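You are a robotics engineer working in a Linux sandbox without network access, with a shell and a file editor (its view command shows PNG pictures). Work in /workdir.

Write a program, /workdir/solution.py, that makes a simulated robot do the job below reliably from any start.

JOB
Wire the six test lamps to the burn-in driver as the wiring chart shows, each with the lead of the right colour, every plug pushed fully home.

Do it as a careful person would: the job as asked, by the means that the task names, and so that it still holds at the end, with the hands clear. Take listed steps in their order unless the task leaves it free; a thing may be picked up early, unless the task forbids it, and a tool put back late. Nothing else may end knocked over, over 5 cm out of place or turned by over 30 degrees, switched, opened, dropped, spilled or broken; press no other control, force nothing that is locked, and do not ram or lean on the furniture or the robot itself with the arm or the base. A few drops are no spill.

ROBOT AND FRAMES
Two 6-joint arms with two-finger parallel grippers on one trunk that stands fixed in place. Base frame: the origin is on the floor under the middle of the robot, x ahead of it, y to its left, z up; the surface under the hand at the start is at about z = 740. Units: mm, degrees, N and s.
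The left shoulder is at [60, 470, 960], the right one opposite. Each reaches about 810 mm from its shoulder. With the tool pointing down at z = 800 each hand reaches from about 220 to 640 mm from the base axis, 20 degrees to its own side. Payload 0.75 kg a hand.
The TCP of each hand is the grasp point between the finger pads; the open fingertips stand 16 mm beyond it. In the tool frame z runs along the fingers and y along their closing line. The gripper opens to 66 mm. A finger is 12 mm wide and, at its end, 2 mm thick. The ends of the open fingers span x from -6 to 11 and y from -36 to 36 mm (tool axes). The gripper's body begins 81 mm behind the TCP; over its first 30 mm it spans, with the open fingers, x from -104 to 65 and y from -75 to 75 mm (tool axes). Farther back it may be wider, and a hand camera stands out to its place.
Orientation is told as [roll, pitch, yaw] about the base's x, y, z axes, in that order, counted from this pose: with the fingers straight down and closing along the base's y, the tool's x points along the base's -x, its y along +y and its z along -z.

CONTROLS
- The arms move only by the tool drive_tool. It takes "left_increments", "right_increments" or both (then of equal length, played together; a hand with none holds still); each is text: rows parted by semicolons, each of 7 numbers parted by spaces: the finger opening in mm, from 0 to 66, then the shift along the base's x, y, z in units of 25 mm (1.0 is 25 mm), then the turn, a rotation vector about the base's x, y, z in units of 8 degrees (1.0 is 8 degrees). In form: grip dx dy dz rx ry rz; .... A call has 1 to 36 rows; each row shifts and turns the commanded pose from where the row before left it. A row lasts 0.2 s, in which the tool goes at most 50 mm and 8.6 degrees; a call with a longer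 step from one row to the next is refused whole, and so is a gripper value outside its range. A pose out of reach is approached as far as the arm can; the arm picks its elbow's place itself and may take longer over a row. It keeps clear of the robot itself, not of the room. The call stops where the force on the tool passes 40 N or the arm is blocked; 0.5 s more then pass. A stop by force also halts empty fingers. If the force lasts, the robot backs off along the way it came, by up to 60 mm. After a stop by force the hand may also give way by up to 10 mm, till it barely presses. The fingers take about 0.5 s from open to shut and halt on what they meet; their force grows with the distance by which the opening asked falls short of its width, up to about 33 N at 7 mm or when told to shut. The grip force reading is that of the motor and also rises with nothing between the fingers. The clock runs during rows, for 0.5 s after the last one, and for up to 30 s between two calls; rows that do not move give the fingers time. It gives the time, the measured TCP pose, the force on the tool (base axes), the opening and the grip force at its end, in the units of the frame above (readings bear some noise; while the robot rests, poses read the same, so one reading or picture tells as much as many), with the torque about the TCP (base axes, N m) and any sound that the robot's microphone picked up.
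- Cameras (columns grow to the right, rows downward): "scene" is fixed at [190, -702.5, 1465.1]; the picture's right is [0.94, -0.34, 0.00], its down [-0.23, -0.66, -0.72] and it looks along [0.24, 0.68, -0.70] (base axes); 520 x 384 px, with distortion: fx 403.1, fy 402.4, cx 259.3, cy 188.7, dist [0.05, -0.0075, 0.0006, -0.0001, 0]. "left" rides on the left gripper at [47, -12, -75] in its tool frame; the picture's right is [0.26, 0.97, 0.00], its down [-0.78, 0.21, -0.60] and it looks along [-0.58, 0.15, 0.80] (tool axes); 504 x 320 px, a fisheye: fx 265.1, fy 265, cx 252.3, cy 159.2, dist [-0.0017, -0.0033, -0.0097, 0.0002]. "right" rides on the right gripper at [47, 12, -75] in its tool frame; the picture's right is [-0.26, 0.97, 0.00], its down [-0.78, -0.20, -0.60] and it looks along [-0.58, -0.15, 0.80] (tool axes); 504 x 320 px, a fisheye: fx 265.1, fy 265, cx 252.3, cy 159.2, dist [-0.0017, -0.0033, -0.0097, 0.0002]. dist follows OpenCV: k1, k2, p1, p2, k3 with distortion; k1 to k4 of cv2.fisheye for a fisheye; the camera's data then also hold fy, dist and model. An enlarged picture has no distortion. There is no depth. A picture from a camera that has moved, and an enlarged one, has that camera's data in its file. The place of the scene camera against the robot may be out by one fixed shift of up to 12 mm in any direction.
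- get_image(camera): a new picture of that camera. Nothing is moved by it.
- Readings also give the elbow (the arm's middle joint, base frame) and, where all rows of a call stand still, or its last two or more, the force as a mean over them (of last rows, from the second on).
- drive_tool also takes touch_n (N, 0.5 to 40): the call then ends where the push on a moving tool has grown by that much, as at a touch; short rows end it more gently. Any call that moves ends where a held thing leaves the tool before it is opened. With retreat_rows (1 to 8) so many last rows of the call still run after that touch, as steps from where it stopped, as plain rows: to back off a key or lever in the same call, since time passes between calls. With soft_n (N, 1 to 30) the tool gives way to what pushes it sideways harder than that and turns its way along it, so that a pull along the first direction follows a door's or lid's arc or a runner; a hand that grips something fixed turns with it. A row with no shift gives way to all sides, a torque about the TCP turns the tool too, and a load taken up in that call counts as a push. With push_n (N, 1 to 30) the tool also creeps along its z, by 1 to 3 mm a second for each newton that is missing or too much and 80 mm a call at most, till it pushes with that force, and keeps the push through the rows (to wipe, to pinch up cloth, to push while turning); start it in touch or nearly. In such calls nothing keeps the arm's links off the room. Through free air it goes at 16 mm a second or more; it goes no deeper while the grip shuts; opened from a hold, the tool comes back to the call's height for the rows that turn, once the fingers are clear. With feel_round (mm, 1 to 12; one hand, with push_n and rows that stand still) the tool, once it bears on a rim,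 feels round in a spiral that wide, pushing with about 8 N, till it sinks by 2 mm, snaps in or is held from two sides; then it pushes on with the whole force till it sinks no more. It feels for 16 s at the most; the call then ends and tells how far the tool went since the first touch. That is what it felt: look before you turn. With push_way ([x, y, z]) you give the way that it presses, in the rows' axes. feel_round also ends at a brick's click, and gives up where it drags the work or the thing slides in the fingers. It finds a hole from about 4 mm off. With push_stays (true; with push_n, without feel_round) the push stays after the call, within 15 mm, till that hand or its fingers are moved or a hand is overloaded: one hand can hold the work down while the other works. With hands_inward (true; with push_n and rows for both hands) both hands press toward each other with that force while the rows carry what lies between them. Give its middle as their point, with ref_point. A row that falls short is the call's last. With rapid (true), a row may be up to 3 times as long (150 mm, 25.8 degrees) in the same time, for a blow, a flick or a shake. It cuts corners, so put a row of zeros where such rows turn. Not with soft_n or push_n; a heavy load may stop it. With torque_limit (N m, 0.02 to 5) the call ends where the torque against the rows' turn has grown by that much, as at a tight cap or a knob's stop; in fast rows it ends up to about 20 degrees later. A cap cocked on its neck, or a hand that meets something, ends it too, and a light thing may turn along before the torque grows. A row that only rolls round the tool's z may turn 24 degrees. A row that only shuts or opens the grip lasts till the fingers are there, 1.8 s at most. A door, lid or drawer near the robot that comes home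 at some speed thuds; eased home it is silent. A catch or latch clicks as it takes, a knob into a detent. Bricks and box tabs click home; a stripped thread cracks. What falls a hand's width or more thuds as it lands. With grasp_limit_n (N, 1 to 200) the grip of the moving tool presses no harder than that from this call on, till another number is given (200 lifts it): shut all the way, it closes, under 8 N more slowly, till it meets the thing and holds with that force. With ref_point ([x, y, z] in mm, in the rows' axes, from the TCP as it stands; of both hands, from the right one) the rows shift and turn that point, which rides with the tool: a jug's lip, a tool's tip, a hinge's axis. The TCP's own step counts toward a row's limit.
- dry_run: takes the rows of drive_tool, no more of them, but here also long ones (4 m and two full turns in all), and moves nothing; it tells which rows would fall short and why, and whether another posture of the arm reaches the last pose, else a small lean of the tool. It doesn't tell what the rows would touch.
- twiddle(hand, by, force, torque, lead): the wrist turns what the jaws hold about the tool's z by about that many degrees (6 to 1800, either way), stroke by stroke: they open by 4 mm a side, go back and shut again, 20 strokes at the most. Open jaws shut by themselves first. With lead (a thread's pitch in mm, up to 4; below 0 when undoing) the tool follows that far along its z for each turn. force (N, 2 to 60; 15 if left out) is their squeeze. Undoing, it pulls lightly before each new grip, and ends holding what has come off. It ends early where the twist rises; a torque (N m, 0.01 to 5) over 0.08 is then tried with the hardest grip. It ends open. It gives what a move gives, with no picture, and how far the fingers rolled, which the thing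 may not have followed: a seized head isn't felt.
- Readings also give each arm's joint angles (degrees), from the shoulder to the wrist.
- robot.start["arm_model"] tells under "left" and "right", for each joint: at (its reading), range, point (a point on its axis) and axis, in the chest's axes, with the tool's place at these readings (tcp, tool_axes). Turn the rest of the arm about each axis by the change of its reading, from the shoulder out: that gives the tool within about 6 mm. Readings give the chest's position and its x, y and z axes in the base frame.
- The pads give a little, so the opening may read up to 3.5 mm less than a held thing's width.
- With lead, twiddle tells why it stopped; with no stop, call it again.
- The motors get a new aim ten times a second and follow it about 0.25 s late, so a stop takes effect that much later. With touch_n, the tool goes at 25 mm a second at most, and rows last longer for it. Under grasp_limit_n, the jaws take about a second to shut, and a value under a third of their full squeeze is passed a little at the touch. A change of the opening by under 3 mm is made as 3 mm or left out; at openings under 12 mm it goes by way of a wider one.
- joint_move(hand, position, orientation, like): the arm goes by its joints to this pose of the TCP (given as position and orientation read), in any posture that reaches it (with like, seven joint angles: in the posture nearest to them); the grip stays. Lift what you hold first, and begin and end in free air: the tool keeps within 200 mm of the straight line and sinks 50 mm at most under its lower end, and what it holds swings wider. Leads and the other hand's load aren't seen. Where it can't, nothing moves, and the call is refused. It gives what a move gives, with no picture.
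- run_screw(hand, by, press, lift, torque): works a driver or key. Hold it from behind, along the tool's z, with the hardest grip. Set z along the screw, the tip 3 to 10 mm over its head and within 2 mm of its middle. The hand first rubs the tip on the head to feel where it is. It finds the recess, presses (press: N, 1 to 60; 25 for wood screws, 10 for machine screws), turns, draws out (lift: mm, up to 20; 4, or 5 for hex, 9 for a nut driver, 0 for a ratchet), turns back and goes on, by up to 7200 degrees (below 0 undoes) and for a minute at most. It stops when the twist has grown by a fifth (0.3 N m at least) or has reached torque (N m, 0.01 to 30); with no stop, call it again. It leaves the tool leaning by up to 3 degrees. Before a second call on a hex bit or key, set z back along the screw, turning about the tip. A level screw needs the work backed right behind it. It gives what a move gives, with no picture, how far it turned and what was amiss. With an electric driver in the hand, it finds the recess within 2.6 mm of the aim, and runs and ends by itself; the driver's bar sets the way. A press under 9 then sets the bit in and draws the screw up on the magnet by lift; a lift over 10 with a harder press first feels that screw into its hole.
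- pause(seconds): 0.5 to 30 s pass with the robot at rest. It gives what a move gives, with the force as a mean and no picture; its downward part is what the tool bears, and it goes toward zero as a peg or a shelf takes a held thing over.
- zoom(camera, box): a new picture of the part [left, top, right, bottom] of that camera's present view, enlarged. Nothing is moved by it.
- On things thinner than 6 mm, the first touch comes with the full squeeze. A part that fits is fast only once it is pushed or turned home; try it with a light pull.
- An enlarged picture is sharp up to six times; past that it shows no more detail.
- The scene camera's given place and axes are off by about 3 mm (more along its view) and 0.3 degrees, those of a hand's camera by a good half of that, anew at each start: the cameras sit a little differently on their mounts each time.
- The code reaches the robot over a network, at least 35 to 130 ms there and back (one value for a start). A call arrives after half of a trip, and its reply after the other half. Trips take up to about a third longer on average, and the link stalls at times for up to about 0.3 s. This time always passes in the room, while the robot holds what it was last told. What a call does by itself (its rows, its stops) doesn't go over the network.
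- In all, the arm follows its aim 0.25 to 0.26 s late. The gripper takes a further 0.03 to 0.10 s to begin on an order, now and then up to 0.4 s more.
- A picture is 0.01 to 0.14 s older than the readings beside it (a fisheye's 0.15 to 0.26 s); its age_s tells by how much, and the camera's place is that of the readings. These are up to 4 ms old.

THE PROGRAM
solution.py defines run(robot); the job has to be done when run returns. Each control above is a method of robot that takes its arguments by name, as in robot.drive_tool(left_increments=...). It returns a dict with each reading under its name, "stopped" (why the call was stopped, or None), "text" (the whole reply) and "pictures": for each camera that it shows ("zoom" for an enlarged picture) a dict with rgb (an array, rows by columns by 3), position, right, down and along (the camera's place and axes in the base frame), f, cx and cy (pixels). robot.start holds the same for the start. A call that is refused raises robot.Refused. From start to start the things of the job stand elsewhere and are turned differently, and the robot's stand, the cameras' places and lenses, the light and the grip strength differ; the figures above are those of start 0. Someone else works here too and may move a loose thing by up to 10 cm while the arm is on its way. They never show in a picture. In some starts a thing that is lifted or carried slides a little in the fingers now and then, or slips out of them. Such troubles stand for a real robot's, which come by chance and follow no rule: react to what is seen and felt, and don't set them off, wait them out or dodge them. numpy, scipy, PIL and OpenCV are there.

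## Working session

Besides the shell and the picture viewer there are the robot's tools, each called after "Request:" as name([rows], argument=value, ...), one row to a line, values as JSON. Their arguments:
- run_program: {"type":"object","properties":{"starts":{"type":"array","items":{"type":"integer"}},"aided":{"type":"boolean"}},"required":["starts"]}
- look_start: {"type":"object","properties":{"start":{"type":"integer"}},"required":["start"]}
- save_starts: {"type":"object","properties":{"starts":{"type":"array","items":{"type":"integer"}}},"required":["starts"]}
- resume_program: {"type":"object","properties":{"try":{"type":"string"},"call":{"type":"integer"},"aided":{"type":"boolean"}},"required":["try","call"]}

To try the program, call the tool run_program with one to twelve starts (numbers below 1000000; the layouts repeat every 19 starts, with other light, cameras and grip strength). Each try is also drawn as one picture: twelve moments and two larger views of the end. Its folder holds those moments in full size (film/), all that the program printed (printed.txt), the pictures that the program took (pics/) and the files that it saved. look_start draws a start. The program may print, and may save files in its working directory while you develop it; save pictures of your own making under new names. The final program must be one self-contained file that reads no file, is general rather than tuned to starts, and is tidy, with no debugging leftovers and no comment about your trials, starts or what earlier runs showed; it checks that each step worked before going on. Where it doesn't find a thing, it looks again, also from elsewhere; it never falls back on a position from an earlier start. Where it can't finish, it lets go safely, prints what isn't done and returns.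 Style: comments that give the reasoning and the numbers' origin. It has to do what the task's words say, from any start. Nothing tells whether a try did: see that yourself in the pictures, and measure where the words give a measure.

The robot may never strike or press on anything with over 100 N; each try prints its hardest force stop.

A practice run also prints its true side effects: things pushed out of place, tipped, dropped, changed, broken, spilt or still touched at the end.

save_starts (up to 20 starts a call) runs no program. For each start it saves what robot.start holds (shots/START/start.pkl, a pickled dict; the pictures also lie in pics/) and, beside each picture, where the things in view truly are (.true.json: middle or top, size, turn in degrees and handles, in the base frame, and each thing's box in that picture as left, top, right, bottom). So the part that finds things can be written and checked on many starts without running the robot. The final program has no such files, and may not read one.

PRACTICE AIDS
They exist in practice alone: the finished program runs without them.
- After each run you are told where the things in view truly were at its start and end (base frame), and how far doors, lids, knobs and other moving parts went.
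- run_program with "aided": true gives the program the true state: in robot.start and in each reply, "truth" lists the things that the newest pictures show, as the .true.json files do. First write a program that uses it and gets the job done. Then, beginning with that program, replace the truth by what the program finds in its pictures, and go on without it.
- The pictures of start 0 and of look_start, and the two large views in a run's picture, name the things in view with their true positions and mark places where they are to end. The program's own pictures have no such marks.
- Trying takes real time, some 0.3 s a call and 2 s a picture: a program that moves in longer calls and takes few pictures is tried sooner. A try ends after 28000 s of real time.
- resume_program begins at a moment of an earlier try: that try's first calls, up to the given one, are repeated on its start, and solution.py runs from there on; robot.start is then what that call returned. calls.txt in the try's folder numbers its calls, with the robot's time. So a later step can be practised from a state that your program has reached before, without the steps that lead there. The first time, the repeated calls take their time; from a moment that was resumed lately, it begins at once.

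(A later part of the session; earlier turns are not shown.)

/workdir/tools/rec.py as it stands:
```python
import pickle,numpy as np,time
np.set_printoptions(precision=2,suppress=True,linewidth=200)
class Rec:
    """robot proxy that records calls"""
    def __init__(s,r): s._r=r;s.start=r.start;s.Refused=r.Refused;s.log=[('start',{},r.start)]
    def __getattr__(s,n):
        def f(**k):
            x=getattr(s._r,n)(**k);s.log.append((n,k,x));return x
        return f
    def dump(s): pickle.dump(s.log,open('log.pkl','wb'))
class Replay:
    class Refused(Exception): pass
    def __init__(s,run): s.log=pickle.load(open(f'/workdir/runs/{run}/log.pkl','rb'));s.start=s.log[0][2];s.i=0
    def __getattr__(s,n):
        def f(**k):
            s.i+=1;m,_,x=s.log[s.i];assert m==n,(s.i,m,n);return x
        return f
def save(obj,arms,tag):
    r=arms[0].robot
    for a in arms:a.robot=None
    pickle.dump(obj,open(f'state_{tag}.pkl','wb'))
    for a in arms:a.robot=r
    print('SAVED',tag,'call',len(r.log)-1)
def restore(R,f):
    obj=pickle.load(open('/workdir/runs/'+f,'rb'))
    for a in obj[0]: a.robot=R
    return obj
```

```bash
cd /workdir && cat src/p6_hand.py
```

```text
# ---------------------------------------------------------------- handling a plug

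# Corners of the hand that could meet a lamp (tool axes): knuckles, rail, housing and camera.
HAND_CORNERS = np.array([(x, side * y, z) for side in (-1, 1) for x, y, z in (
    (-26, 40, -45), (28, 40, -45), (-20, 77, -72), (22, 77, -72), (-30, 77, -95), (30, 77, -95),
    (-35, 25, -85), (-104, 25, -97), (65, 25, -70))])
LAMP_HEIGHT = 120.0
PITCHES = (10, 15, 20, 25, 30, 35)  # less: knuckles meet the panel; more: fingers meet the table
ROLLS = (0, 8, 16, 24)              # toward the arm's own shoulder, which shortens its reach
TWIST = np.linspace(0.0, 12.0, 5)   # the roll, row by row, that goes with a push


def planned_hold(pitch):
    """Where the plug's front face is to lie in the tool's axes, for a hand pitched like this.

    The fingertips end 1.5 mm over the table, and the knuckles 3 mm behind the front face.
    """
    sine, cosine = np.sin(np.radians(pitch)), np.cos(np.radians(pitch))
    ahead = max(15.0, 26 * cosine - 45 * sine + 3)
    below = FINGERTIP * cosine + 7.5 * sine + 1.5 - HALF_WIDTH
    return np.array([ahead, 0.0, -below]) @ hand_axes(pitch)


def grasp_pose(middle, heading, pitch):
    axes = hand_axes(pitch, 0, heading)
    return middle + BODY / 2 * turn(heading * Z)[:, 0] - axes @ planned_hold(pitch), axes


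def shifted(pose, shift):
    return pose[0] + shift, pose[1]


def backed(pose, distance):
    """The pose drawn back along the fingers."""
    return shifted(pose, -distance * pose[1][:, 2])


class Hand:
    """What one arm does with a plug."""

    def __init__(self, robot, hand):
        self.arm = Arm(robot, hand)
        self.sockets = Sockets(self.arm)
        self.front, self.pitch = None, None  # of the held plug, as in planned_hold
        self.source = None                   # the pose in which it was picked up

    def cost(self, pose):
        """The arm's strain in a pose; inf if the hand would touch a lamp or the driver."""
        corners = pose[0] + HAND_CORNERS @ pose[1].T
        low = corners[:, 2] < self.sockets.table + LAMP_HEIGHT + 3
        return np.inf if np.any(low & (self.sockets.gap(corners) < 2)) else self.arm.strain(*pose)

    def socket_pose(self, name, gap, roll, pitch=None):
        """The pose that holds a plug's front face that far before a hole, in line with it.

        It is for the held plug, or with a pitch for one that is held as planned.
        """
        front, pitch = (self.front, self.pitch) if pitch is None else (planned_hold(pitch), pitch)
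        axes = hand_axes(pitch, -roll * self.arm.side, self.sockets.heading)
        return self.sockets.point(gap, self.sockets.along[name], SOCKET_HEIGHT) - axes @ front, axes

    def best_roll(self, name, pitch):
        """(cost, roll) for plugging in there; only a hole seen from close by will do."""
        if self.sockets.trust.get(name, 0.0) < 0.9:
            return np.inf, 0
        return min((self.cost(self.socket_pose(name, 0, roll, pitch))
                    + roll / 100 + ((pitch - 22) / 25) ** 2, roll) for roll in ROLLS)

    def travel(self, pose, height=95.0, **options):
        """Go to a pose by way of that height over the table, above the plugs already in."""
        position, axes = self.arm.pose
        level = self.sockets.table + height
        over = [(np.r_[p[:2], level], a) for p, a in ((position, axes), pose) if p[2] < level - 2]
        self.arm.move(*over, pose, **options)

    def viewpoint(self, spot):
        """(cost, pose) to see a spot between the open fingertips, from 200 mm."""
        sight = np.array([-36.0, 12.0 * self.arm.side, 105.0])
        options = []
        for pitch, roll in itertools.product((-10, 0, 10, 20), (0, 15, 30)):
            axes = hand_axes(pitch, -roll * self.arm.side)
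            pose = spot - axes @ sight, axes
            options.append((self.cost(pose) + (pitch + 10 + roll) / 50, pose))
        return min(options, key=lambda option: option[0])

    def face(self, spot):
        cost, pose = self.viewpoint(spot)
        if cost == np.inf:
            raise Setback(f"the {self.arm.hand} camera cannot look at {np.round(spot)}")
        self.arm.grip = 66.0
        self.travel(pose, still=1)

    def holding(self):
        """The body is 14 mm wide and the pads give by up to 3.5 mm."""
        return self.arm.grip == 0 and 10.5 <= self.arm.opening <= 14.2

    def close_on(self, pose, pitch):
        """Shut the fingers where they are, which is only nearly the planned pose."""
        self.pitch = pitch
        self.front = planned_hold(pitch) + (pose[0] - self.arm.pose[0]) @ pose[1] * [1, 0, 1]
        self.arm.set_grip(0.0)
        if not self.holding():
            raise Setback(f"the fingers closed to {self.arm.opening} mm, which is no plug")

    def take(self, colour, middle, heading, pitch, lift=0.0):
        """Pick a plug up by its sides; it may have been moved, so look again from close by."""
        arm = self.arm
        arm.grip = 50.0
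        self.travel(backed(grasp_pose(middle, heading, pitch), 75), height=80, still=1)
        near = [plug for plug in TableView(arm.look(), self.sockets).plugs(colour)
                if np.linalg.norm((plug[0] - middle)[:2]) < 30 and abs(wrap(plug[1] - heading)) < 25]
        if not near:
            raise Setback(f"the {colour} plug is no longer where it was seen")
        middle, heading = min(near, key=lambda plug: np.linalg.norm(plug[0] - middle))
        pose = grasp_pose(middle, heading, pitch)
        # Other cables may hang over the plug. Shut fingers cannot straddle one; they come down
        # over the pin, sweep backward just above the body, and open only then.
        over = shifted(pose, (2 * HALF_WIDTH + 1.5 + lift) * Z)
        entries = (shifted(over, ahead * turn(heading * Z)[:, 0]) for ahead in (24, 16, 8))
        entry = next((p for p in entries if self.cost(p) < self.cost(over) + 1), over)
        arm.grip = 3.0
        arm.move(shifted(entry, 45 * Z), entry, over, step=20, free=False)
        TRACE("over", arm.pose[0] - over[0])
        arm.set_grip(25.0, 1)
        arm.move(shifted(pose, lift * Z), step=8, free=False)
        TRACE("down", arm.pose[0] - pose[0])
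        if arm.pose[0][2] - pose[0][2] > 4.5 + lift:
            raise Setback(f"the fingers do not get down beside the {colour} plug")
        self.close_on(pose, pitch)
        self.source = pose

    def measure_hold(self):
        """See how the plug lies in the fingers: it may have slid or tilted on the way."""
        tcp, tool = self.arm.pose
        front, axes = tcp + tool @ self.front, tool @ hand_axes(self.pitch).T
        picture = self.arm.zoom(front - 16 * axes[:, 0], 24)
        score, seen, tilt = fit_outline(picture, front, axes, 3)
        TRACE("hold", self, picture, front, axes, score, seen, tilt)
        if score < 0.5:
            raise Setback("the plug does not lie in the fingers as it should")
        self.front, self.pitch = (seen - tcp) @ tool, self.pitch - tilt

    def plug_gap(self):
        """How far the held plug's front face is from the panel."""
        tcp, tool = self.arm.pose
        return self.sockets.gap(tcp + tool @ self.front)

    def press(self, name, force, rolls, aside):
        """Push the plug along the hole with a force, while the hand goes through these rolls.

        The joints are springs: each is told to lead by what gives its share of that force.
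        Merely aiming deeper would tilt the plug, since the wrist is the softest.
        """
        arm, inward = self.arm, self.sockets.axes[:, 0]
        gap, joints, poses = self.plug_gap(), arm.joints, []
        for index, roll in enumerate(rolls):
            pose = shifted(self.socket_pose(name, gap - bool(index and force), roll), aside)
            ahead = arm.inverse(*pose, joints)
            if ahead is None:
                raise Setback(f"socket {name} is out of reach")
            if index:
                arm.head(ahead - joints)
                _, _, hinges, pivots = arm.chain(ahead)
                levers = (self.sockets.hole(name) - pivots) / 1000
                poses.append(arm.aim(ahead, np.sum(hinges * np.cross(levers, force * inward), 1)))
            joints = ahead
        try:
            arm.send(poses, still=1)
        except Setback:
            TRACE("stop")
            if not self.holding():  # else it was the joints' friction, added to the push
                raise
        TRACE("press", self, name, force, rolls[-1])

    def push_home(self, name, roll, aside=0.0):
        """Push harder stroke by stroke till the plug snaps; False if the pin is not in the hole.

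        Twisting frees both the pin and the joints from their friction. The way back is made
        without a push, as friction then adds to the force reading.
        """
        for force in (18, 23, 28, 33):
            if not self.arm.snapped:
                self.press(name, force, roll + TWIST, aside)
            if self.arm.snapped:
                return True
            self.press(name, 0, roll + TWIST[::-1], aside)
            if self.plug_gap() > PIN - 2.5:
                return False
        return True

    def plug_in(self, name):
        """Carry the held plug to a socket and push it in."""
        arm, (_, left, _) = self.arm, self.sockets.axes.T
        _, roll = self.best_roll(name, self.pitch)
        arm.snapped = False
        # The hole takes a pin that is 2 mm off. After a miss the next tries go round it.
        for aside in (0 * Z, 0 * Z, 2.5 * Z, -2.5 * Z, 2.5 * left, -2.5 * left):
            self.travel(shifted(self.socket_pose(name, 60, roll), 30 * Z), height=85, still=1)
            arm.settle_command()
            self.measure_hold()
            if self.cost(self.socket_pose(name, 2, roll)) > 4:
                raise Setback("the plug has slid too far in the fingers")
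            # Come down close to the panel, inside the cables that hang in front of it.
            near, nearer, touch = (shifted(self.socket_pose(name, gap, roll), aside)
                                   for gap in (20, PIN + 3, PIN - 3))
            arm.move(shifted(near, 25 * Z), near, step=20, free=False)
            arm.move(nearer, step=5)
            TRACE("before", self, name)
            arm.move(touch, step=3, free=False)
            self.press(name, 7, [roll, roll], aside)
            if self.plug_gap() < PIN - 0.5 and self.push_home(name, roll, aside):
                return self.let_go()
            arm.move(near, step=6, free=False)
        raise Setback(f"the pin did not find socket {name}")

    def push_again(self, name, gap):
        """Take hold of a plug that stands out of its socket by that gap, and push it home."""
        (_, roll), pitch = min((self.best_roll(name, pitch), pitch) for pitch in PITCHES)
        pose = self.socket_pose(name, gap, roll, pitch)
        self.arm.grip, self.arm.snapped = 22.0, False
        self.travel(backed(pose, 45))
        self.arm.move(pose, step=12, free=False)
        self.close_on(pose, pitch)
        self.push_home(name, roll)
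        self.let_go()

    def inspect(self, name):
        """How far the plug in a socket stands out from the panel; None if there is no plug."""
        inward = self.sockets.axes[:, 0]
        hole = self.sockets.hole(name)
        self.face(hole - 16 * inward)
        picture = self.arm.zoom(hole - 18 * inward, 28)
        score, front, tilt = fit_outline(picture, hole, self.sockets.axes, 0)
        sight = front - picture.position
        front += sight * (hole[2] - front[2]) / sight[2]
        TRACE("inspect", self, name, picture, score, front, tilt)
        return self.sockets.gap(front) if score > 0.4 else None

    def lay_down(self, pose):
        self.travel(shifted(pose, 2 * Z), free=False)
        self.let_go()

    def let_go(self):
        """Take the push off first, or the hand would spring forward as the fingers open."""
        self.source = None
        self.arm.send([self.arm.aim(self.arm.joints)])
        self.arm.set_grip(22.0, 2)
        self.arm.move(backed(self.arm.pose, 45), step=20, free=False)
        self.arm.settle_command()

    def recover(self):
        """After a setback: put a carried plug back, and get the open hand into free air."""
        for _ in range(4):
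            source, self.source = self.source, None
            try:
                if source and self.arm.opening > 2:
                    self.lay_down(source)
                elif self.arm.pose[0][2] < self.sockets.table + 80:
                    self.let_go()
                return self.arm.settle_command()
            except Setback as trouble:
                print(trouble)
```

```bash
cd /workdir && cat src/p7_job.py tools/harness.py tools/build.py tools/sol_dev.py
```

```text
# ---------------------------------------------------------------- the job

TRIES = 8  # for each socket


class Job:
    """Decides which plug goes next and with which hand, and keeps track of what is done."""

    def __init__(self, robot):
        self.hands = [Hand(robot, "left"), Hand(robot, "right")]
        self.busy = None                        # the hand that is over the work
        self.colours = {}                       # socket: the colour that the chart wants there
        self.holes = {}                         # socket: its place
        self.loose = {}                         # socket: where its plug was last seen
        self.home = set()
        self.tries = dict.fromkeys(GLYPHS, 0)

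    def use(self, hand):
        """One hand works at a time; the other waits at its rest."""
        if self.busy not in (None, hand):
            self.busy.travel(self.busy.arm.rest)
        self.busy = hand
        return hand

    def attempt(self, step, *arguments, times=1):
        """Run a step till it works, at most so many times; tell whether it did."""
        for _ in range(times):
            try:
                step(*arguments)
                return True
            except Setback as trouble:
                print(trouble)
                if self.busy:
                    self.busy.recover()
        return False

    def survey(self, hand):
        self.use(hand).arm.grip = 66.0
        hand.sockets.survey()

    def learn_wiring(self):
        chart = read_chart(self.use(hand).sockets for hand in self.hands[::-1])
        print("chart:", chart)
        for colour, names in chart.items():
            for name in names:
                sockets = self.hand_for(name).sockets
                if name in sockets.along:
                    self.colours[name], self.holes[name] = colour, sockets.hole(name)
                    self.loose[name] = sockets.point(100, sockets.along[name], HALF_WIDTH)

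    def hand_for(self, name):
        return min(self.hands, key=lambda hand: min(hand.best_roll(name, p) for p in PITCHES))

    def open_sockets(self, colour=None):
        """Those still to be filled, from right to left."""
        return sorted((name for name, wanted in self.colours.items()
                       if name not in self.home and colour in (None, wanted)),
                      key=lambda name: self.holes[name][1])

    def spots(self, gap):
        """Places to look at that cover a strip of the mat, from right to left."""
        return [self.hands[int(along > 0)].sockets.point(gap, along, HALF_WIDTH)
                for along in range(-360, 361, 120)]

    def view(self, spot, liked):
        hand = self.use(min(self.hands, key=lambda h: h.viewpoint(spot)[0] - 1.5 * (h is liked)))
        hand.face(spot)
        return TableView(hand.arm.look(), hand.sockets)

    def allot(self, view, colour):
        """{socket: plug} for the loose plugs of a colour in a view; their cable must not cross."""
        names = self.open_sockets(colour)
        plugs = sorted(view.plugs(colour), key=lambda plug: plug[0][1])
        for name in self.home & set(view.sockets.along):  # a plug in its socket is no loose one
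            seated = view.sockets.hole(name) - BODY / 2 * X - view.picture.position
            plugs = [plug for plug in plugs if self.colours[name] != colour or
                     np.linalg.norm(np.cross(unit(plug[0] - view.picture.position), seated)) > 14]
        if len(plugs) != len(names):
            pairs = sorted(itertools.product(names, plugs),
                           key=lambda pair: np.linalg.norm(self.loose[pair[0]] - pair[1][0]))[:1]
        else:
            pairs = list(zip(names, plugs))
        self.loose.update((name, middle) for name, (middle, _) in pairs)
        return dict(pairs)

    def scan(self):
        for spot in self.spots(70):
            view = self.view(spot, self.busy)
            for colour in TINTS:
                self.allot(view, colour)
        TRACE("scan", self.loose)

    def find(self, name):
        """The plug for a socket and the view that shows it: where it was, else anywhere."""
        last = self.loose[name]
        spots = self.spots(50) + self.spots(140)
        for spot in [last + 10 * X] + sorted(spots, key=lambda spot: np.linalg.norm(spot - last)):
            if min(hand.viewpoint(spot)[0] for hand in self.hands) < 5:
                view = self.view(spot, self.hand_for(name))
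                found = self.allot(view, self.colours[name])
                if name in found:
                    return *found[name], view
        self.tries[name] += 2
        raise Setback(f"no loose {self.colours[name]} plug was found for socket {name}")

    def harm(self, first, later):
        """How much harder the plug for one socket is to take once another socket is filled.

        A cable leaves its socket straight toward the robot, stiff at first and ever softer.
        A lead's far-going end also drags the other one along if that is still loose.
        """
        back, aside, _ = self.holes[first] - self.loose[later]
        covered = np.exp((40 - back) / 45 - (aside / (24 + 0.15 * abs(back))) ** 4)
        way, other_way = (abs(self.holes[name][1] - self.loose[name][1]) for name in (first, later))
        dragged = max(way - other_way, 0) / 600 * (self.colours[first] == self.colours[later])
        return covered + dragged + 0.25 * max(self.tries[first] - self.tries[later] - 1, 0)

    def next_socket(self):
        """The first of the order that does the least harm in all."""
        names = frozenset(name for name in self.open_sockets() if self.tries[name] < TRIES)
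        harm = {pair: self.harm(*pair) for pair in itertools.permutations(names, 2)}

        @functools.cache
        def best(left):
            return min(((sum(harm[name, later] for later in left - {name})
                         + best(left - {name})[0], name) for name in left), default=(0.0, None))

        return best(names)[1]

    def turn_round(self, name, middle, heading, view):
        """Lay a plug that cannot go in as it lies nearer to its socket, with the pin forward."""
        cost, pitch, hand = min(((hand.cost(grasp_pose(middle, heading, pitch)), pitch, hand)
                                 for hand in self.hands for pitch in PITCHES), key=lambda o: o[0])
        if cost > 6:
            raise Setback(f"the {self.colours[name]} plug lies out of reach")
        way = self.holes[name] - middle
        spot = view.free_spot(middle + (way[0] - 95) * X + np.clip(way[1], -60, 60) * Y)
        spot[2] = hand.sockets.table + HALF_WIDTH
        TRACE("turn", hand, pitch, spot)
        self.use(hand).take(self.colours[name], middle, heading, pitch)
        hand.lay_down(grasp_pose(spot, 0.0, pitch))
        self.loose[name] = spot

    def fill(self, name):
        middle, heading, view = self.find(name)
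        cost, pitch, hand = min(
            ((hand.cost(grasp_pose(middle, heading, pitch)) + hand.best_roll(name, pitch)[0],
              pitch, hand) for hand in self.hands for pitch in PITCHES), key=lambda o: o[0])
        TRACE("fill", self, name, middle, heading, cost, pitch, hand)
        if cost > 4.5:
            return self.turn_round(name, middle, heading, view)
        # Every other try grips 3 mm higher, above a cable that may lie against the plug.
        self.use(hand).take(self.colours[name], middle, heading, pitch, self.tries[name] % 2 * 3.0)
        try:
            hand.plug_in(name)
        except Setback as trouble:
            print(trouble)
            hand.recover()
            hand.arm.snapped = False
        if hand.arm.snapped:
            self.home.add(name)
        else:
            self.check(name)

    def check(self, name):
        """Look at a socket, and push its plug again unless it has snapped and still sits so."""
        hand = self.use(self.hand_for(name))
        gap = hand.inspect(name)
        if gap is not None and (gap > 3.0 or name not in self.home):
            hand.push_again(name, gap)
            gap = hand.inspect(name)
        if gap is not None and (gap <= 3.0 or hand.arm.snapped):
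            self.home.add(name)
        else:
            self.home.discard(name)

    def work(self):
        for hand in self.hands:
            hand.arm.settle_command()
            self.attempt(hand.travel, hand.arm.rest, times=2)
        if not (all(self.attempt(self.survey, hand, times=3) for hand in self.hands)
                and self.attempt(self.learn_wiring, times=2)):
            return
        self.attempt(self.scan, times=2)
        for _ in range(3):  # a cable may have pulled at a plug since, so all are looked over
            while name := self.next_socket():
                self.attempt(self.fill, name)
                self.tries[name] += 1
            before = set(self.home)
            for name in sorted(self.holes, key=lambda name: self.holes[name][1]):
                self.attempt(self.check, name, times=2)
            if self.home >= before:
                break


def run(robot):
    job = Job(robot)
    try:
        job.work()
    except robot.Refused as refusal:
        print("the robot refused a call:", refusal)
        if job.busy:
            job.busy.recover()
    job.attempt(job.use, None, times=3)
    missing = [name for name in GLYPHS if name not in job.home]
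    print(f"Not done: no plug is home in {', '.join(missing)}." if missing
          else "All twelve plugs are home.")
    TRACE("end", job)
import sys; sys.path.insert(0,'/workdir/tools')
import core
from core import *
from rec import *
def draw(z,front,axes,txt=''):
    im=np.uint8(z.rgb[...,::-1]).copy()
    for sh in BODY_SHAPE,SLEEVE_SHAPE:
        cv2.polylines(im,[cv2.convexHull(np.int32(16*z.project(front+sh@axes.T)))],True,(255,0,255),1,cv2.LINE_AA,4)
    cv2.putText(im,txt,(5,25),0,.8,(0,255,255),2)
    return im
def go(robot,body=None):
    R=Rec(robot);K=[];true={}
    def now(): return next((x['time_s'] for _,_,x in R.log[::-1] if 'time_s' in x),0)
    def P(*a): print(*a,end=' ')
    def v(x): return '('+','.join('%.1f'%c for c in x)+')'
    def hook(k,*a):
        if k=='survey':
            s=a[0];print(s.arm.hand,v([s.distance,s.heading,s.table]),' '.join('%s%.1f'%(n+':',t) for n,t in s.trust.items() if t>.5),'t',now())
        elif k=='scan': print({n:tuple(int(c) for c in p[:2]) for n,p in a[0].items()})
        elif k=='fill':
            j,n,m,hd,cost,p,h=a;P('\n#%d t%d'%(len(R.log),now()),j.colours[n],n,h.arm.hand[0],'(%d,%d,%d)'%(m[0],m[1],hd),'c%.1f p%d'%(cost,p))
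            arms=[h.arm for h in j.hands];S=[h.sockets.sightings for h in j.hands]
            for h in j.hands:h.sockets.sightings={};h.arm.robot=None
            pickle.dump((arms,j),open('state_%d.pkl'%(len(R.log)-1),'wb'))
            for h,s in zip(j.hands,S):h.sockets.sightings=s;h.arm.robot=R
        elif k=='over': P('o%.1f'%a[0][2])
        elif k=='down': P('d'+v(a[0]))
        elif k=='hold':
            h,z,f,ax,s,seen,t=a;P('h%.2f'%s+v((seen-f)@ax)+'%d'%t);cv2.imwrite('hold_%03d.jpg'%len(R.log),draw(z,seen,ax@turn(-t*Y),'%d %.2f'%(len(R.log),s)));K.append((k,len(R.log)-1,h.arm.hand,z.position,z.axes,f,ax,h.front,h.pitch))
        elif k=='before':
            h,n=a;p,T=h.arm.pose;P('b'+v(((p+T@h.front-h.sockets.hole(n))@h.sockets.axes)[1:]))
        elif k=='press':
            h,n,f,r=a;P('F%d:%.1f'%(f,h.plug_gap())+'!'*h.arm.snapped)
        elif k=='stop': P('STOP')
        elif k=='turn': P('TURN',a[0].arm.hand,a[1],v(a[2]))
        elif k=='inspect':
            h,n,z,s,f,t=a;P('I%s:%.2f'%(n,s)+v(((f-h.sockets.hole(n))@h.sockets.axes)[:2]));cv2.imwrite('insp_%03d.jpg'%len(R.log),draw(z,f,h.sockets.axes@turn(-t*Y),'%s %.2f'%(n,s)));K.append((k,len(R.log)-1,h.arm.hand,z.position,z.axes,h.sockets.hole(n),h.sockets.axes,n))
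        elif k=='end':
            for _,_,x in R.log:
                for t in x.get('truth') or []: pass
            print('t',now(),'calls',len(R.log),'heard',[str(x['heard'])[:30] for _,_,x in R.log if 'heard' in x and 'snap' not in str(x['heard'])],'snaps',sum('snap' in str(x.get('heard')) for _,_,x in R.log))
    HOOK.append(hook)
    try: (body or core.run)(R)
    finally: R.dump();pickle.dump(K,open('zooms.pkl','wb'))
import glob,sys,re
txt=''.join(open(f).read() for f in sorted(glob.glob('/workdir/src/p[0-9]*.py'))).replace('@ART@',open('/workdir/tmp/art.txt').read().rstrip(' ')).rstrip()+'\n'
open('/workdir/tools/core.py','w').write(txt+'\nHOOK=[]\ndef TRACE(*a):\n    for h in HOOK: h(*a)\n')
if 'final' in sys.argv: open('/workdir/solution.py','w').write(re.sub(r'(?m)^ *TRACE\(.*\n','',txt))
import sys; sys.path.insert(0,'/workdir/tools')
from harness import go
def run(robot): go(robot)
```

```bash
cd /workdir && cat src/p3_rig.py src/p4_plug.py src/p5_outline.py
```

```text
# ---------------------------------------------------------------- the row of sockets

def label_template(name, enlarge=1):
    """Lamp letters are light on dark, outlet numbers dark on light."""
    ink = cv2.resize(GLYPHS[name], None, fx=enlarge, fy=enlarge, interpolation=cv2.INTER_CUBIC)
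    return ink if name in LAMPS else -ink


def spot_labels(picture):
    """Labels anywhere in a picture, as {name: place}; their size tells their distance."""
    best = {}
    for distance in 120.0 * 1.07 ** np.arange(17):
        middle = (picture.position[0] + distance) * X + (TABLE + SOCKET_HEIGHT + LABEL_HEIGHT) * Z
        grid = plane_grid(middle, -GLYPH_CELL * Y, -GLYPH_CELL * Z, 720, 90)
        face = picture.sample(picture.grey, grid)
        for name, ink in GLYPHS.items():
            _, score, _, (u, v) = cv2.minMaxLoc(correlate(face, label_template(name)))
            if score > best.get(name, (0.72,))[0]:
                best[name] = score, grid[v:v + ink.shape[0], u:u + ink.shape[1]].mean(axis=(0, 1))
    rays = {name: unit(place - picture.position) for name, (_, place) in best.items()}
    # Where two glyphs claim one spot the better one stays. The labels stand in one line, so
    # the rays to them lie in one plane: take the plane that holds most.
    names = [a for a in best if not any(
        best[b][0] > best[a][0] and np.linalg.norm(rays[a] - rays[b]) < 0.03 for b in best)]
    planes = [unit(np.cross(rays[a], rays[b])) for a, b in itertools.combinations(names, 2)]
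    lines = [[name for name in names if abs(rays[name] @ plane) < 0.02] for plane in planes]
    return {name: best[name][1] for name in max(lines, key=len, default=[])}


class Sockets:
    """The row of holes as one arm sees it, fitted together with that arm's errors.

    The holes are level and in one upright plane. Each arm has its own fit, so what is left of
    its errors is the same when it looks and when it reaches.
    """

    def __init__(self, arm):
        self.arm = arm
        self.distance, self.heading = None, 0.0  # of that plane, from the base
        self.table = TABLE
        self.along = {}      # each hole's place along the plane, to the left
        self.trust = {}      # how well its label was seen, in pictures from 150 mm away
        self.sightings = {}  # picture: {name: ray to its label, in the camera's axes}

    @property
    def axes(self):
        """Columns: into the holes, to the left, up."""
        return turn(self.heading * Z)

    def point(self, gap, along, height):
        return self.axes @ [self.distance - gap, along, self.table + height]

    def hole(self, name):
        return self.point(0.0, self.along[name], SOCKET_HEIGHT)

    def gap(self, points):
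        """How far points lie in front of the sockets' plane."""
        return self.distance - points @ self.axes[:, 0]

    def discover(self, picture):
        """Make a first fit from a picture that shows at least four labels in line."""
        found = spot_labels(picture)
        if len(found) >= 4:
            self.distance = np.median([place[0] for place in found.values()])
            self.sightings = {picture: {name: unit(place - picture.position) @ picture.axes
                                        for name, place in found.items()}}
            self.fit()

    def match(self, picture, reach, gap=0.0):
        """Sight the labels along the row, within reach (mm) of their height, 0.5 mm a pixel."""
        inward, left, _ = self.axes.T
        rows, columns = label_template(LAMPS[0], 3).shape
        middle = self.point(gap, picture.position @ left, SOCKET_HEIGHT + LABEL_HEIGHT)
        grid = plane_grid(middle, -0.5 * left, -0.5 * Z, 1800, rows + 4 * reach)
        face, clear = picture.sample(picture.grey, grid), picture.clear(grid)
        scores = np.array([correlate(face, label_template(name, 3)) for name in GLYPHS])
        level = scores.max(axis=(0, 1))[3:-3]
        seen = {}
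        while level.max() > 0.85:
            u = level.argmax()
            level[max(u - columns, 0):u + columns] = 0.0
            which = scores[:, :, u:u + 7].max(axis=(1, 2)).argmax()
            _, (right, down) = peak(scores[which, :, u:u + 7])
            top = round(2 * reach + down)
            place = grid[:, u + 3:u + 3 + columns].mean(axis=(0, 1)) - (right * left + down * Z) / 2
            ray = unit(place - picture.position)
            if ray @ inward > 0.4 and clear[top:top + rows, u + 5:u + 1 + columns].all():
                seen.setdefault(list(GLYPHS)[which], ray @ picture.axes)
        return seen

    def vote(self):
        """Put each label where most pictures read it, near ones counting more; drop the rest."""
        inward, left, _ = self.axes.T
        votes = []
        for picture, seen in self.sightings.items():
            for name, ray in seen.items():
                sight = picture.axes @ ray
                sight *= self.gap(picture.position) / (sight @ inward)
                votes.append((name, (picture.position + sight) @ left, 150**2 / (sight @ sight)))
        tally = [(sum(w for other, y, w in votes if other == name and abs(y - spot) < 25),
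                  name, spot) for name, spot, _ in votes]
        self.along, self.trust = {}, {}
        for weight, name, spot in sorted(tally, reverse=True):
            if name not in self.along and all(abs(y - spot) > 25 for y in self.along.values()):
                self.along[name], self.trust[name] = spot, weight
        agree = (abs(self.along.get(name, np.inf) - spot) < 25 for name, spot, _ in votes)
        self.sightings = {picture: {name: ray for name, ray in seen.items() if next(agree)}
                          for picture, seen in self.sightings.items()}

    def fit(self):
        """Least squares over all sightings; one that is over a pixel off counts less."""
        self.vote()
        names = list(self.along)
        rows = [(picture.joints, picture.mount, picture.mount_axes, names.index(name), ray)
                for picture, seen in self.sightings.items() for name, ray in seen.items()]
        if len(rows) < 4:
            raise Setback(f"the {self.arm.hand} camera lost the labels")
        joints, mount, mount_axes, which, rays = map(np.array, zip(*rows))
        cuts = [3, 3 + len(names)]

        def misses(values):
            (distance, heading, table), along, errors = np.split(values, cuts)
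            labels = distance * X + along[:, None] * Y + (table + SOCKET_HEIGHT + LABEL_HEIGHT) * Z
            eye, axes = self.arm.camera_pose(joints, mount, mount_axes, errors)
            expected = np.einsum("ni,nij->nj", labels[which] @ turn(heading * Z).T - eye, axes)
            pixels = (unit(expected) - rays) * self.arm.lens.focal[0]
            pixels /= (1 + np.sum(pixels ** 2, axis=1, keepdims=True)) ** 0.3
            unlikely = np.r_[errors / Arm.ERROR_SIZES, heading / 10, (table - TABLE) / 4]
            return np.r_[pixels.ravel(), 0.4 * unlikely]  # a sighting is good to 0.4 pixels

        start = np.r_[self.distance, self.heading, self.table, list(self.along.values()),
                      self.arm.errors]
        best = least_squares(misses, start, x_scale="jac", ftol=1e-4, max_nfev=40).x
        (self.distance, self.heading, self.table), along, self.arm.errors = np.split(best, cuts)
        self.along = dict(zip(names, along))
        for picture in self.sightings:
            picture.place()

    def stand(self, gap, along, height, pitch, roll, heading):
        """A pose in front of the row; roll and heading count toward the arm's own side."""
        side = self.arm.side
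        return (self.point(gap, along, height),
                hand_axes(pitch, -roll * side, self.heading + heading * side))

    def sight_from(self, pose):
        """Add a picture to the fit. The distance may still be off, and with it the labels' size."""
        self.arm.move(pose, still=1)
        picture = self.arm.look()
        gaps = (0, 14, -14, 28, -28) if len(self.sightings) < 4 else (0,)
        self.sightings[picture] = max((self.match(picture, 25, gap) for gap in gaps), key=len)
        self.fit()

    def survey(self):
        """Find the labels from high up, go along this arm's half of the row, then visit each."""
        arm, side = self.arm, self.arm.side
        self.distance = None
        for y, pitch, heading in (60, 35, 0), (180, 30, 15), (120, 20, -15), (120, 50, 0):
            arm.move((np.array([380.0, y * side, TABLE + 220]),
                      hand_axes(pitch, 0, heading * side)), still=1)
            self.discover(arm.look())
            if self.distance is not None:
                break
        else:
            raise Setback(f"the {arm.hand} camera did not find the sockets")
        # The wrist's errors show only if it turns, so the hand leans another way at each stop.
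        # Share of the way out, gap, height, pitch, roll and heading:
        for share, gap, *lean in ((0.0, 90, 150, 38, 0, 0), (0.0, 70, 120, 35, 10, -20),
                                  (0.0, 45, 110, 30, 25, 0), (0.25, 60, 120, 35, -10, 15),
                                  (0.5, 70, 125, 40, 20, 0), (0.7, 45, 120, 25, -15, -20),
                                  (0.85, 60, 125, 30, 10, 20)):
            far = max(side * y for y in self.along.values())
            pose = self.stand(gap, side * (35 + share * (far - 35)), *lean)
            if arm.strain(*pose) < 3:
                self.sight_from(pose)
        if sum(map(bool, self.sightings.values())) < 4:
            raise Setback(f"the {arm.hand} camera saw too few labels to go closer")
        for out in sorted((side * y for y in self.along.values() if side * y > -25), reverse=True):
            poses = [self.stand(50, side * out, 65, 15, roll, 0) for roll in (0, 8, 16, 24, 32)]
            self.sight_from(min(poses, key=lambda pose: max(arm.strain(*pose), 0.7)))
        self.sightings = {picture: self.match(picture, 5) for picture in self.sightings}
        self.fit()
        TRACE("survey", self)


# ---------------------------------------------------------------- the chart

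# The printed colours, as shares of the paper's red, green and blue.
PRINTED = {"red": (0.9, 0.3, 0.27), "yellow": (1.0, 0.85, 0.27), "blue": (0.3, 0.48, 0.85),
           "green": (0.3, 0.68, 0.4), "white": (1.0, 1.0, 1.0), "black": (0.26, 0.26, 0.28)}


def glyph_scores(patch, names):
    """How well each glyph, drawn three times as fine, fits a slightly larger patch of print.

    B, D, E and F share most of their ink, so the edges of the crossbars count as well.
    """
    def bars(ink):
        return cv2.Sobel(cv2.GaussianBlur(ink, (0, 0), 1.5), -1, 0, 1)[13:-13]

    seen = (patch.max() - patch) / (np.ptp(patch) + 1)
    scores = []
    for name in names:
        ink = cv2.resize(GLYPHS[name], None, fx=3, fy=3, interpolation=cv2.INTER_CUBIC)
        misfit = cv2.matchTemplate(bars(seen), bars(ink), cv2.TM_SQDIFF) / ink.size
        scores.append((correlate(255 * seen, ink) - 2 * misfit).max())
    return scores


def find_column(picture, names, middle, right, down):
    """The places of six evenly spaced glyphs under one another on the card, or None."""
    rows, columns = GLYPHS[names[0]].shape
    smooth = cv2.GaussianBlur(picture.grey, (0, 0), 0.8)
    best, column = 0.7, None
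    for cell in 1.15 * 1.07 ** np.arange(9):
        grid = plane_grid(middle, cell * right, cell * down, int(900 / cell), int(330 / cell))
        card = picture.sample(smooth, grid)
        scores = np.array([correlate(card, -GLYPHS[name]) for name in names])
        # The upright strip in which all six glyphs fit best; the words are in another type.
        first = max(cv2.dilate(scores.max(axis=1), np.ones((1, 15))).sum(axis=0).argmax() - 10, 0)
        strip, places = scores.max(axis=0)[:, first:first + 21], []
        for _ in names:
            _, weakest, _, (u, v) = cv2.minMaxLoc(strip)
            places.append(grid[v:v + rows, first + u:first + u + columns].mean(axis=(0, 1)))
            strip[max(v - rows + 3, 0):v + rows - 2] = 0.0
        places = np.array(sorted(places, key=lambda place: place @ down))
        steps = np.diff(places, axis=0)
        if weakest > best and np.abs(steps - steps.mean(axis=0)).max() < 4 * cell:
            best, column = weakest, places
    return column


def read_column(picture, sockets, names):
    """The chart's outlet or lamp column as {colour: name}, or None if it is not plain to see."""
    inward, left, _ = sockets.axes.T
    down = -unit(Z + 0.47 * inward)  # the card stands behind the driver and leans by 25 degrees
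    places = find_column(picture, names, sockets.point(-190, 0.0, 190), -left, down)
    if places is None:
        return None
    step = (places[-1] - places[0]) / (len(places) - 1)
    across = -left * np.linalg.norm(step)
    # A row is as high as 65 of the fine glyphs' pixels. Each name stands once in its column.
    scores = np.array([glyph_scores(picture.sample(
        picture.grey, plane_grid(place, across / 65, step / 65, 53, 68)), names)
        for place in places])
    glyphs = linear_sum_assignment(-scores)[1]
    loss = np.diag(scores[:, glyphs])[:, None] - scores[:, glyphs]
    least_loss_by_swapping = (loss + loss.T)[np.triu_indices(len(names), 1)].min()
    # A lead's drawn plug lies 1.15 rows from its glyph, toward the middle, with paper between.
    spots = places + np.array([1.15, 0.5])[:, None, None] * (-across if names == LAMPS else across)
    swatches, paper = picture.sample(cv2.GaussianBlur(picture.rgb, (0, 0), 1.5), spots)
    unlike = np.linalg.norm((swatches / (paper + 1))[:, None] - list(PRINTED.values()), axis=2)
    rows, colours = linear_sum_assignment(unlike)
    TRACE("chart", names, least_loss_by_swapping, unlike[rows, colours].max(), swatches / paper)
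    if least_loss_by_swapping < 0.05 or unlike[rows, colours].max() > 0.33:
        return None
    return {list(PRINTED)[colour]: names[glyph] for colour, glyph in zip(colours, glyphs)}


def read_chart(views):
    """{colour: (outlet, lamp)}. The fingers hide part of the card, so the hand pans over it."""
    columns = {OUTLETS: None, LAMPS: None}
    for sockets in views:
        arm = sockets.arm
        for heading in (0, 15, -15, -30, 30):
            arm.move((sockets.point(150, 60 * arm.side, 220),
                      hand_axes(38, 0, sockets.heading + heading)), still=1)
            tcp, tool = arm.pose
            picture = arm.zoom(tcp - 18 * tool[:, 0], 42)  # through the gap between the fingers
            for names in columns:
                columns[names] = columns[names] or read_column(picture, sockets, names)
            if all(columns.values()):
                return {c: (columns[OUTLETS][c], columns[LAMPS][c]) for c in PRINTED}
        arm.move(arm.rest)
    raise Setback("the chart could not be read")


# ---------------------------------------------------------------- plugs in pictures

# A plug's own axes: x toward the pin, from the middle of the body's front face. The body is a
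# square of 14 mm with bulging sides, and a tapered sleeve leads into the cable.
PIN, BODY, SLEEVE, HALF_WIDTH = 9.0, 26.0, 9.6, 7.0
CORNERS = np.vstack([np.array([(0, 7, -2.2), (0, 7, 2.2), (0, 5.75, 5.75)]) @ turn(90 * k * X)
                     for k in range(4)])
CIRCLE = np.array([turn(30 * k * X) @ Y for k in range(12)])
BODY_SHAPE = np.vstack([size * CORNERS - back * X for back, size in
                        ((0, 0.9), (1, 1.0), (BODY - 1, 1.0), (BODY, 0.9))])
SLEEVE_SHAPE = np.vstack([4.35 * CIRCLE - BODY * X, 2.9 * CIRCLE - (BODY + SLEEVE) * X])
CABLE_SHAPE = np.vstack([2 * CIRCLE - BODY * X, 2 * CIRCLE - (BODY + 25) * X])
PIN_SHAPE = np.vstack([2.5 * CIRCLE, 2.0 * CIRCLE + PIN * X])

# Tints (see below) less the mat's, which takes out the light and the camera's colour cast.
TINTS = {"red": (1.15, 0.03, -0.22), "yellow": (0.45, -0.8, 0.08), "blue": (-0.13, 0.64, -0.1),
         "green": (-0.42, -0.38, 0.0), "white": (0.31, 0.11, 0.13), "black": (0.31, 0.13, -0.33)}
MAT_TINTS = ((0.0, 0.0, 0.0), (-0.03, -0.02, -0.27))  # lit and in shadow


def tint(rgb):
    """Logs of red and blue over green, and of brightness, which counts a third: shade alters it."""
    red, green, blue = np.moveaxis(np.log(rgb + 8.0), -1, 0)
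    return np.stack([red - green, blue - green, 0.35 * green], axis=-1)


class TableView:
    """A picture laid onto the plane of the loose plugs' axes, 1 mm a pixel, sorted by colour."""

    def __init__(self, picture, sockets):
        self.picture, self.sockets = picture, sockets
        inward, left, _ = sockets.axes.T
        middle = sockets.point(153, picture.position @ left, HALF_WIDTH)
        self.grid = plane_grid(middle, inward, left, 300, 600)
        steep = unit(picture.position - self.grid)[..., 2] > 0.45
        self.seen = picture.clear(self.grid) & steep
        tints = tint(picture.sample(cv2.GaussianBlur(picture.rgb, (0, 0), 0.7), self.grid))
        if self.seen.any():
            tints -= np.median(tints[self.seen], axis=0)
        kinds = np.float32([*TINTS.values(), *MAT_TINTS])
        nearest = np.sum((tints[:, :, None] - kinds) ** 2, axis=-1).argmin(axis=-1)
        self.kind = np.where(self.seen, nearest, len(TINTS))

    def sample(self, image, points):
        pixels = np.float32((points - self.grid[0, 0]) @ self.sockets.axes[:, :2])
        return cv2.remap(np.float32(image), pixels, None, cv2.INTER_LINEAR)

    def likeness(self, mask, middle, heading):
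        """How well a plug near there, as it would look from the camera, fits the mask."""
        axes = turn(heading * Z)
        sight = (middle - self.picture.position) @ axes
        template = np.zeros((4 * 31, 4 * 69), np.float32)  # drawn four times as fine
        for shape, ink in (PIN_SHAPE, 0.2), (CABLE_SHAPE, 1), (SLEEVE_SHAPE, 1), (BODY_SHAPE, 1):
            flat = (shape + BODY / 2 * X - shape[:, 2:] * sight / sight[2])[:, :2]
            cv2.fillConvexPoly(template, cv2.convexHull(np.int32(4 * (flat + (34.5, 15.5)))), ink)
        template = cv2.resize(template, (69, 31), interpolation=cv2.INTER_AREA)
        patch = self.sample(mask, plane_grid(middle, axes[:, 0], axes[:, 1], 69 + 22, 31 + 8))
        score, shift = peak(correlate(255 * patch, template))
        return score, heading, middle + axes[:, :2] @ shift

    def plugs(self, colour):
        """The loose plugs of a colour, as (middle of the body, heading of the pin)."""
        mask = np.float32(self.kind == list(TINTS).index(colour))
        thick = cv2.GaussianBlur(mask, (0, 0), 4.5)  # a body reaches 0.85 here, a cable 0.35
        found = []
        for _ in range(8):
            _, level, _, (u, v) = cv2.minMaxLoc(thick)
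            if level < 0.6:
                break
            cv2.circle(thick, (u, v), 13, 0, -1)
            heading, middle = 0.0, self.grid[v, u]
            for turns in np.arange(-180, 180, 12), np.arange(-8, 9, 2):
                score, heading, middle = max(
                    (self.likeness(mask, middle, heading + by) for by in turns), key=lambda f: f[0])
            whole = self.sample(self.seen, plane_grid(middle, *turn(heading * Z).T[:2], 52, 16))
            if score > 0.68 and whole.mean() > 0.97:
                found.append((score, middle, wrap(heading)))
        found.sort(key=lambda f: -f[0])
        return [(middle, heading) for index, (_, middle, heading) in enumerate(found)
                if all(np.linalg.norm(middle - other) > 12 for _, other, _ in found[:index])][:2]

    def free_spot(self, wanted):
        """A place near the wanted one with bare mat all round, to lay a plug on."""
        bare = np.uint8(self.seen & (self.kind >= len(TINTS)))
        room = np.minimum(cv2.distanceTransform(cv2.medianBlur(bare, 3), cv2.DIST_L2, 3), 28)
        merit = room - 0.2 * np.linalg.norm(self.grid - wanted, axis=-1)
        return self.grid.reshape(-1, 3)[merit.argmax()]


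def edge_map(image, faint):
    """Each edge's direction as cosine and sine of the doubled angle; all clear edges count 1."""
    smooth = cv2.GaussianBlur(image, (0, 0), 1.0)
    right, down = (np.atleast_3d(cv2.Sobel(smooth, -1, *order)) for order in ((1, 0), (0, 1)))
    cosine, sine, strength = (part.sum(axis=2) for part in (
        right ** 2 - down ** 2, 2 * right * down, right ** 2 + down ** 2))
    return np.dstack([cosine, sine]) / (cv2.dilate(strength, np.ones((5, 5))) + faint)[..., None]


def fit_outline(picture, front, axes, slack):
    """Fit a plug's outline to an enlarged picture, near a guessed pose.

    Gives the share of the outline that was found, the front face's place, and how far the pin
    is tilted up from the guess. The size tells the distance and the shortening tells the tilt;
    slack is how many steps of 2.5 mm and 6 degrees are tried to either side.
    """
    size, border = 168, 24
    shrink = size / picture.grey.shape[1]
    small = cv2.resize(picture.rgb, None, fx=shrink, fy=shrink, interpolation=cv2.INTER_AREA)
    edges = np.pad(edge_map(np.log(small + 20), 0.3), [(border, border)] * 2 + [(0, 0)])

    def likeness(middle, tilt):
        tilted = axes @ turn(-tilt * Y)
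        drawing = np.zeros(picture.grey.shape, np.uint8)
        for shape in BODY_SHAPE, SLEEVE_SHAPE:
            pixels = picture.project(middle + (shape + BODY / 2 * X) @ tilted.T)
            cv2.fillConvexPoly(drawing, cv2.convexHull(np.int32(16 * pixels)), 255, shift=4)
        drawing = cv2.resize(drawing, small.shape[1::-1], interpolation=cv2.INTER_AREA)
        outline = edge_map(np.float32(drawing), 1e5)
        score, shift = peak(cv2.matchTemplate(edges, outline, cv2.TM_CCORR) / np.sum(outline ** 2))
        depth = (middle - picture.position) @ picture.axes[:, 2]
        return score, tilt, middle + picture.axes[:, :2] @ (shift * depth / shrink / picture.focal)

    middle, tilt = front - BODY / 2 * axes[:, 0], 0.0
    for step, count in (1.0, slack), (0.5, 2), (0.25, 1), (0.12, 1):
        steps, sight = step * np.arange(-count, count + 1), unit(middle - picture.position)
        score, tilt, middle = max((likeness(middle + 2.5 * farther * sight, tilt + 6 * up)
                                   for farther in steps for up in steps), key=lambda f: f[0])
    return score, middle + BODY / 2 * axes @ turn(-tilt * Y)[:, 0], tilt
```

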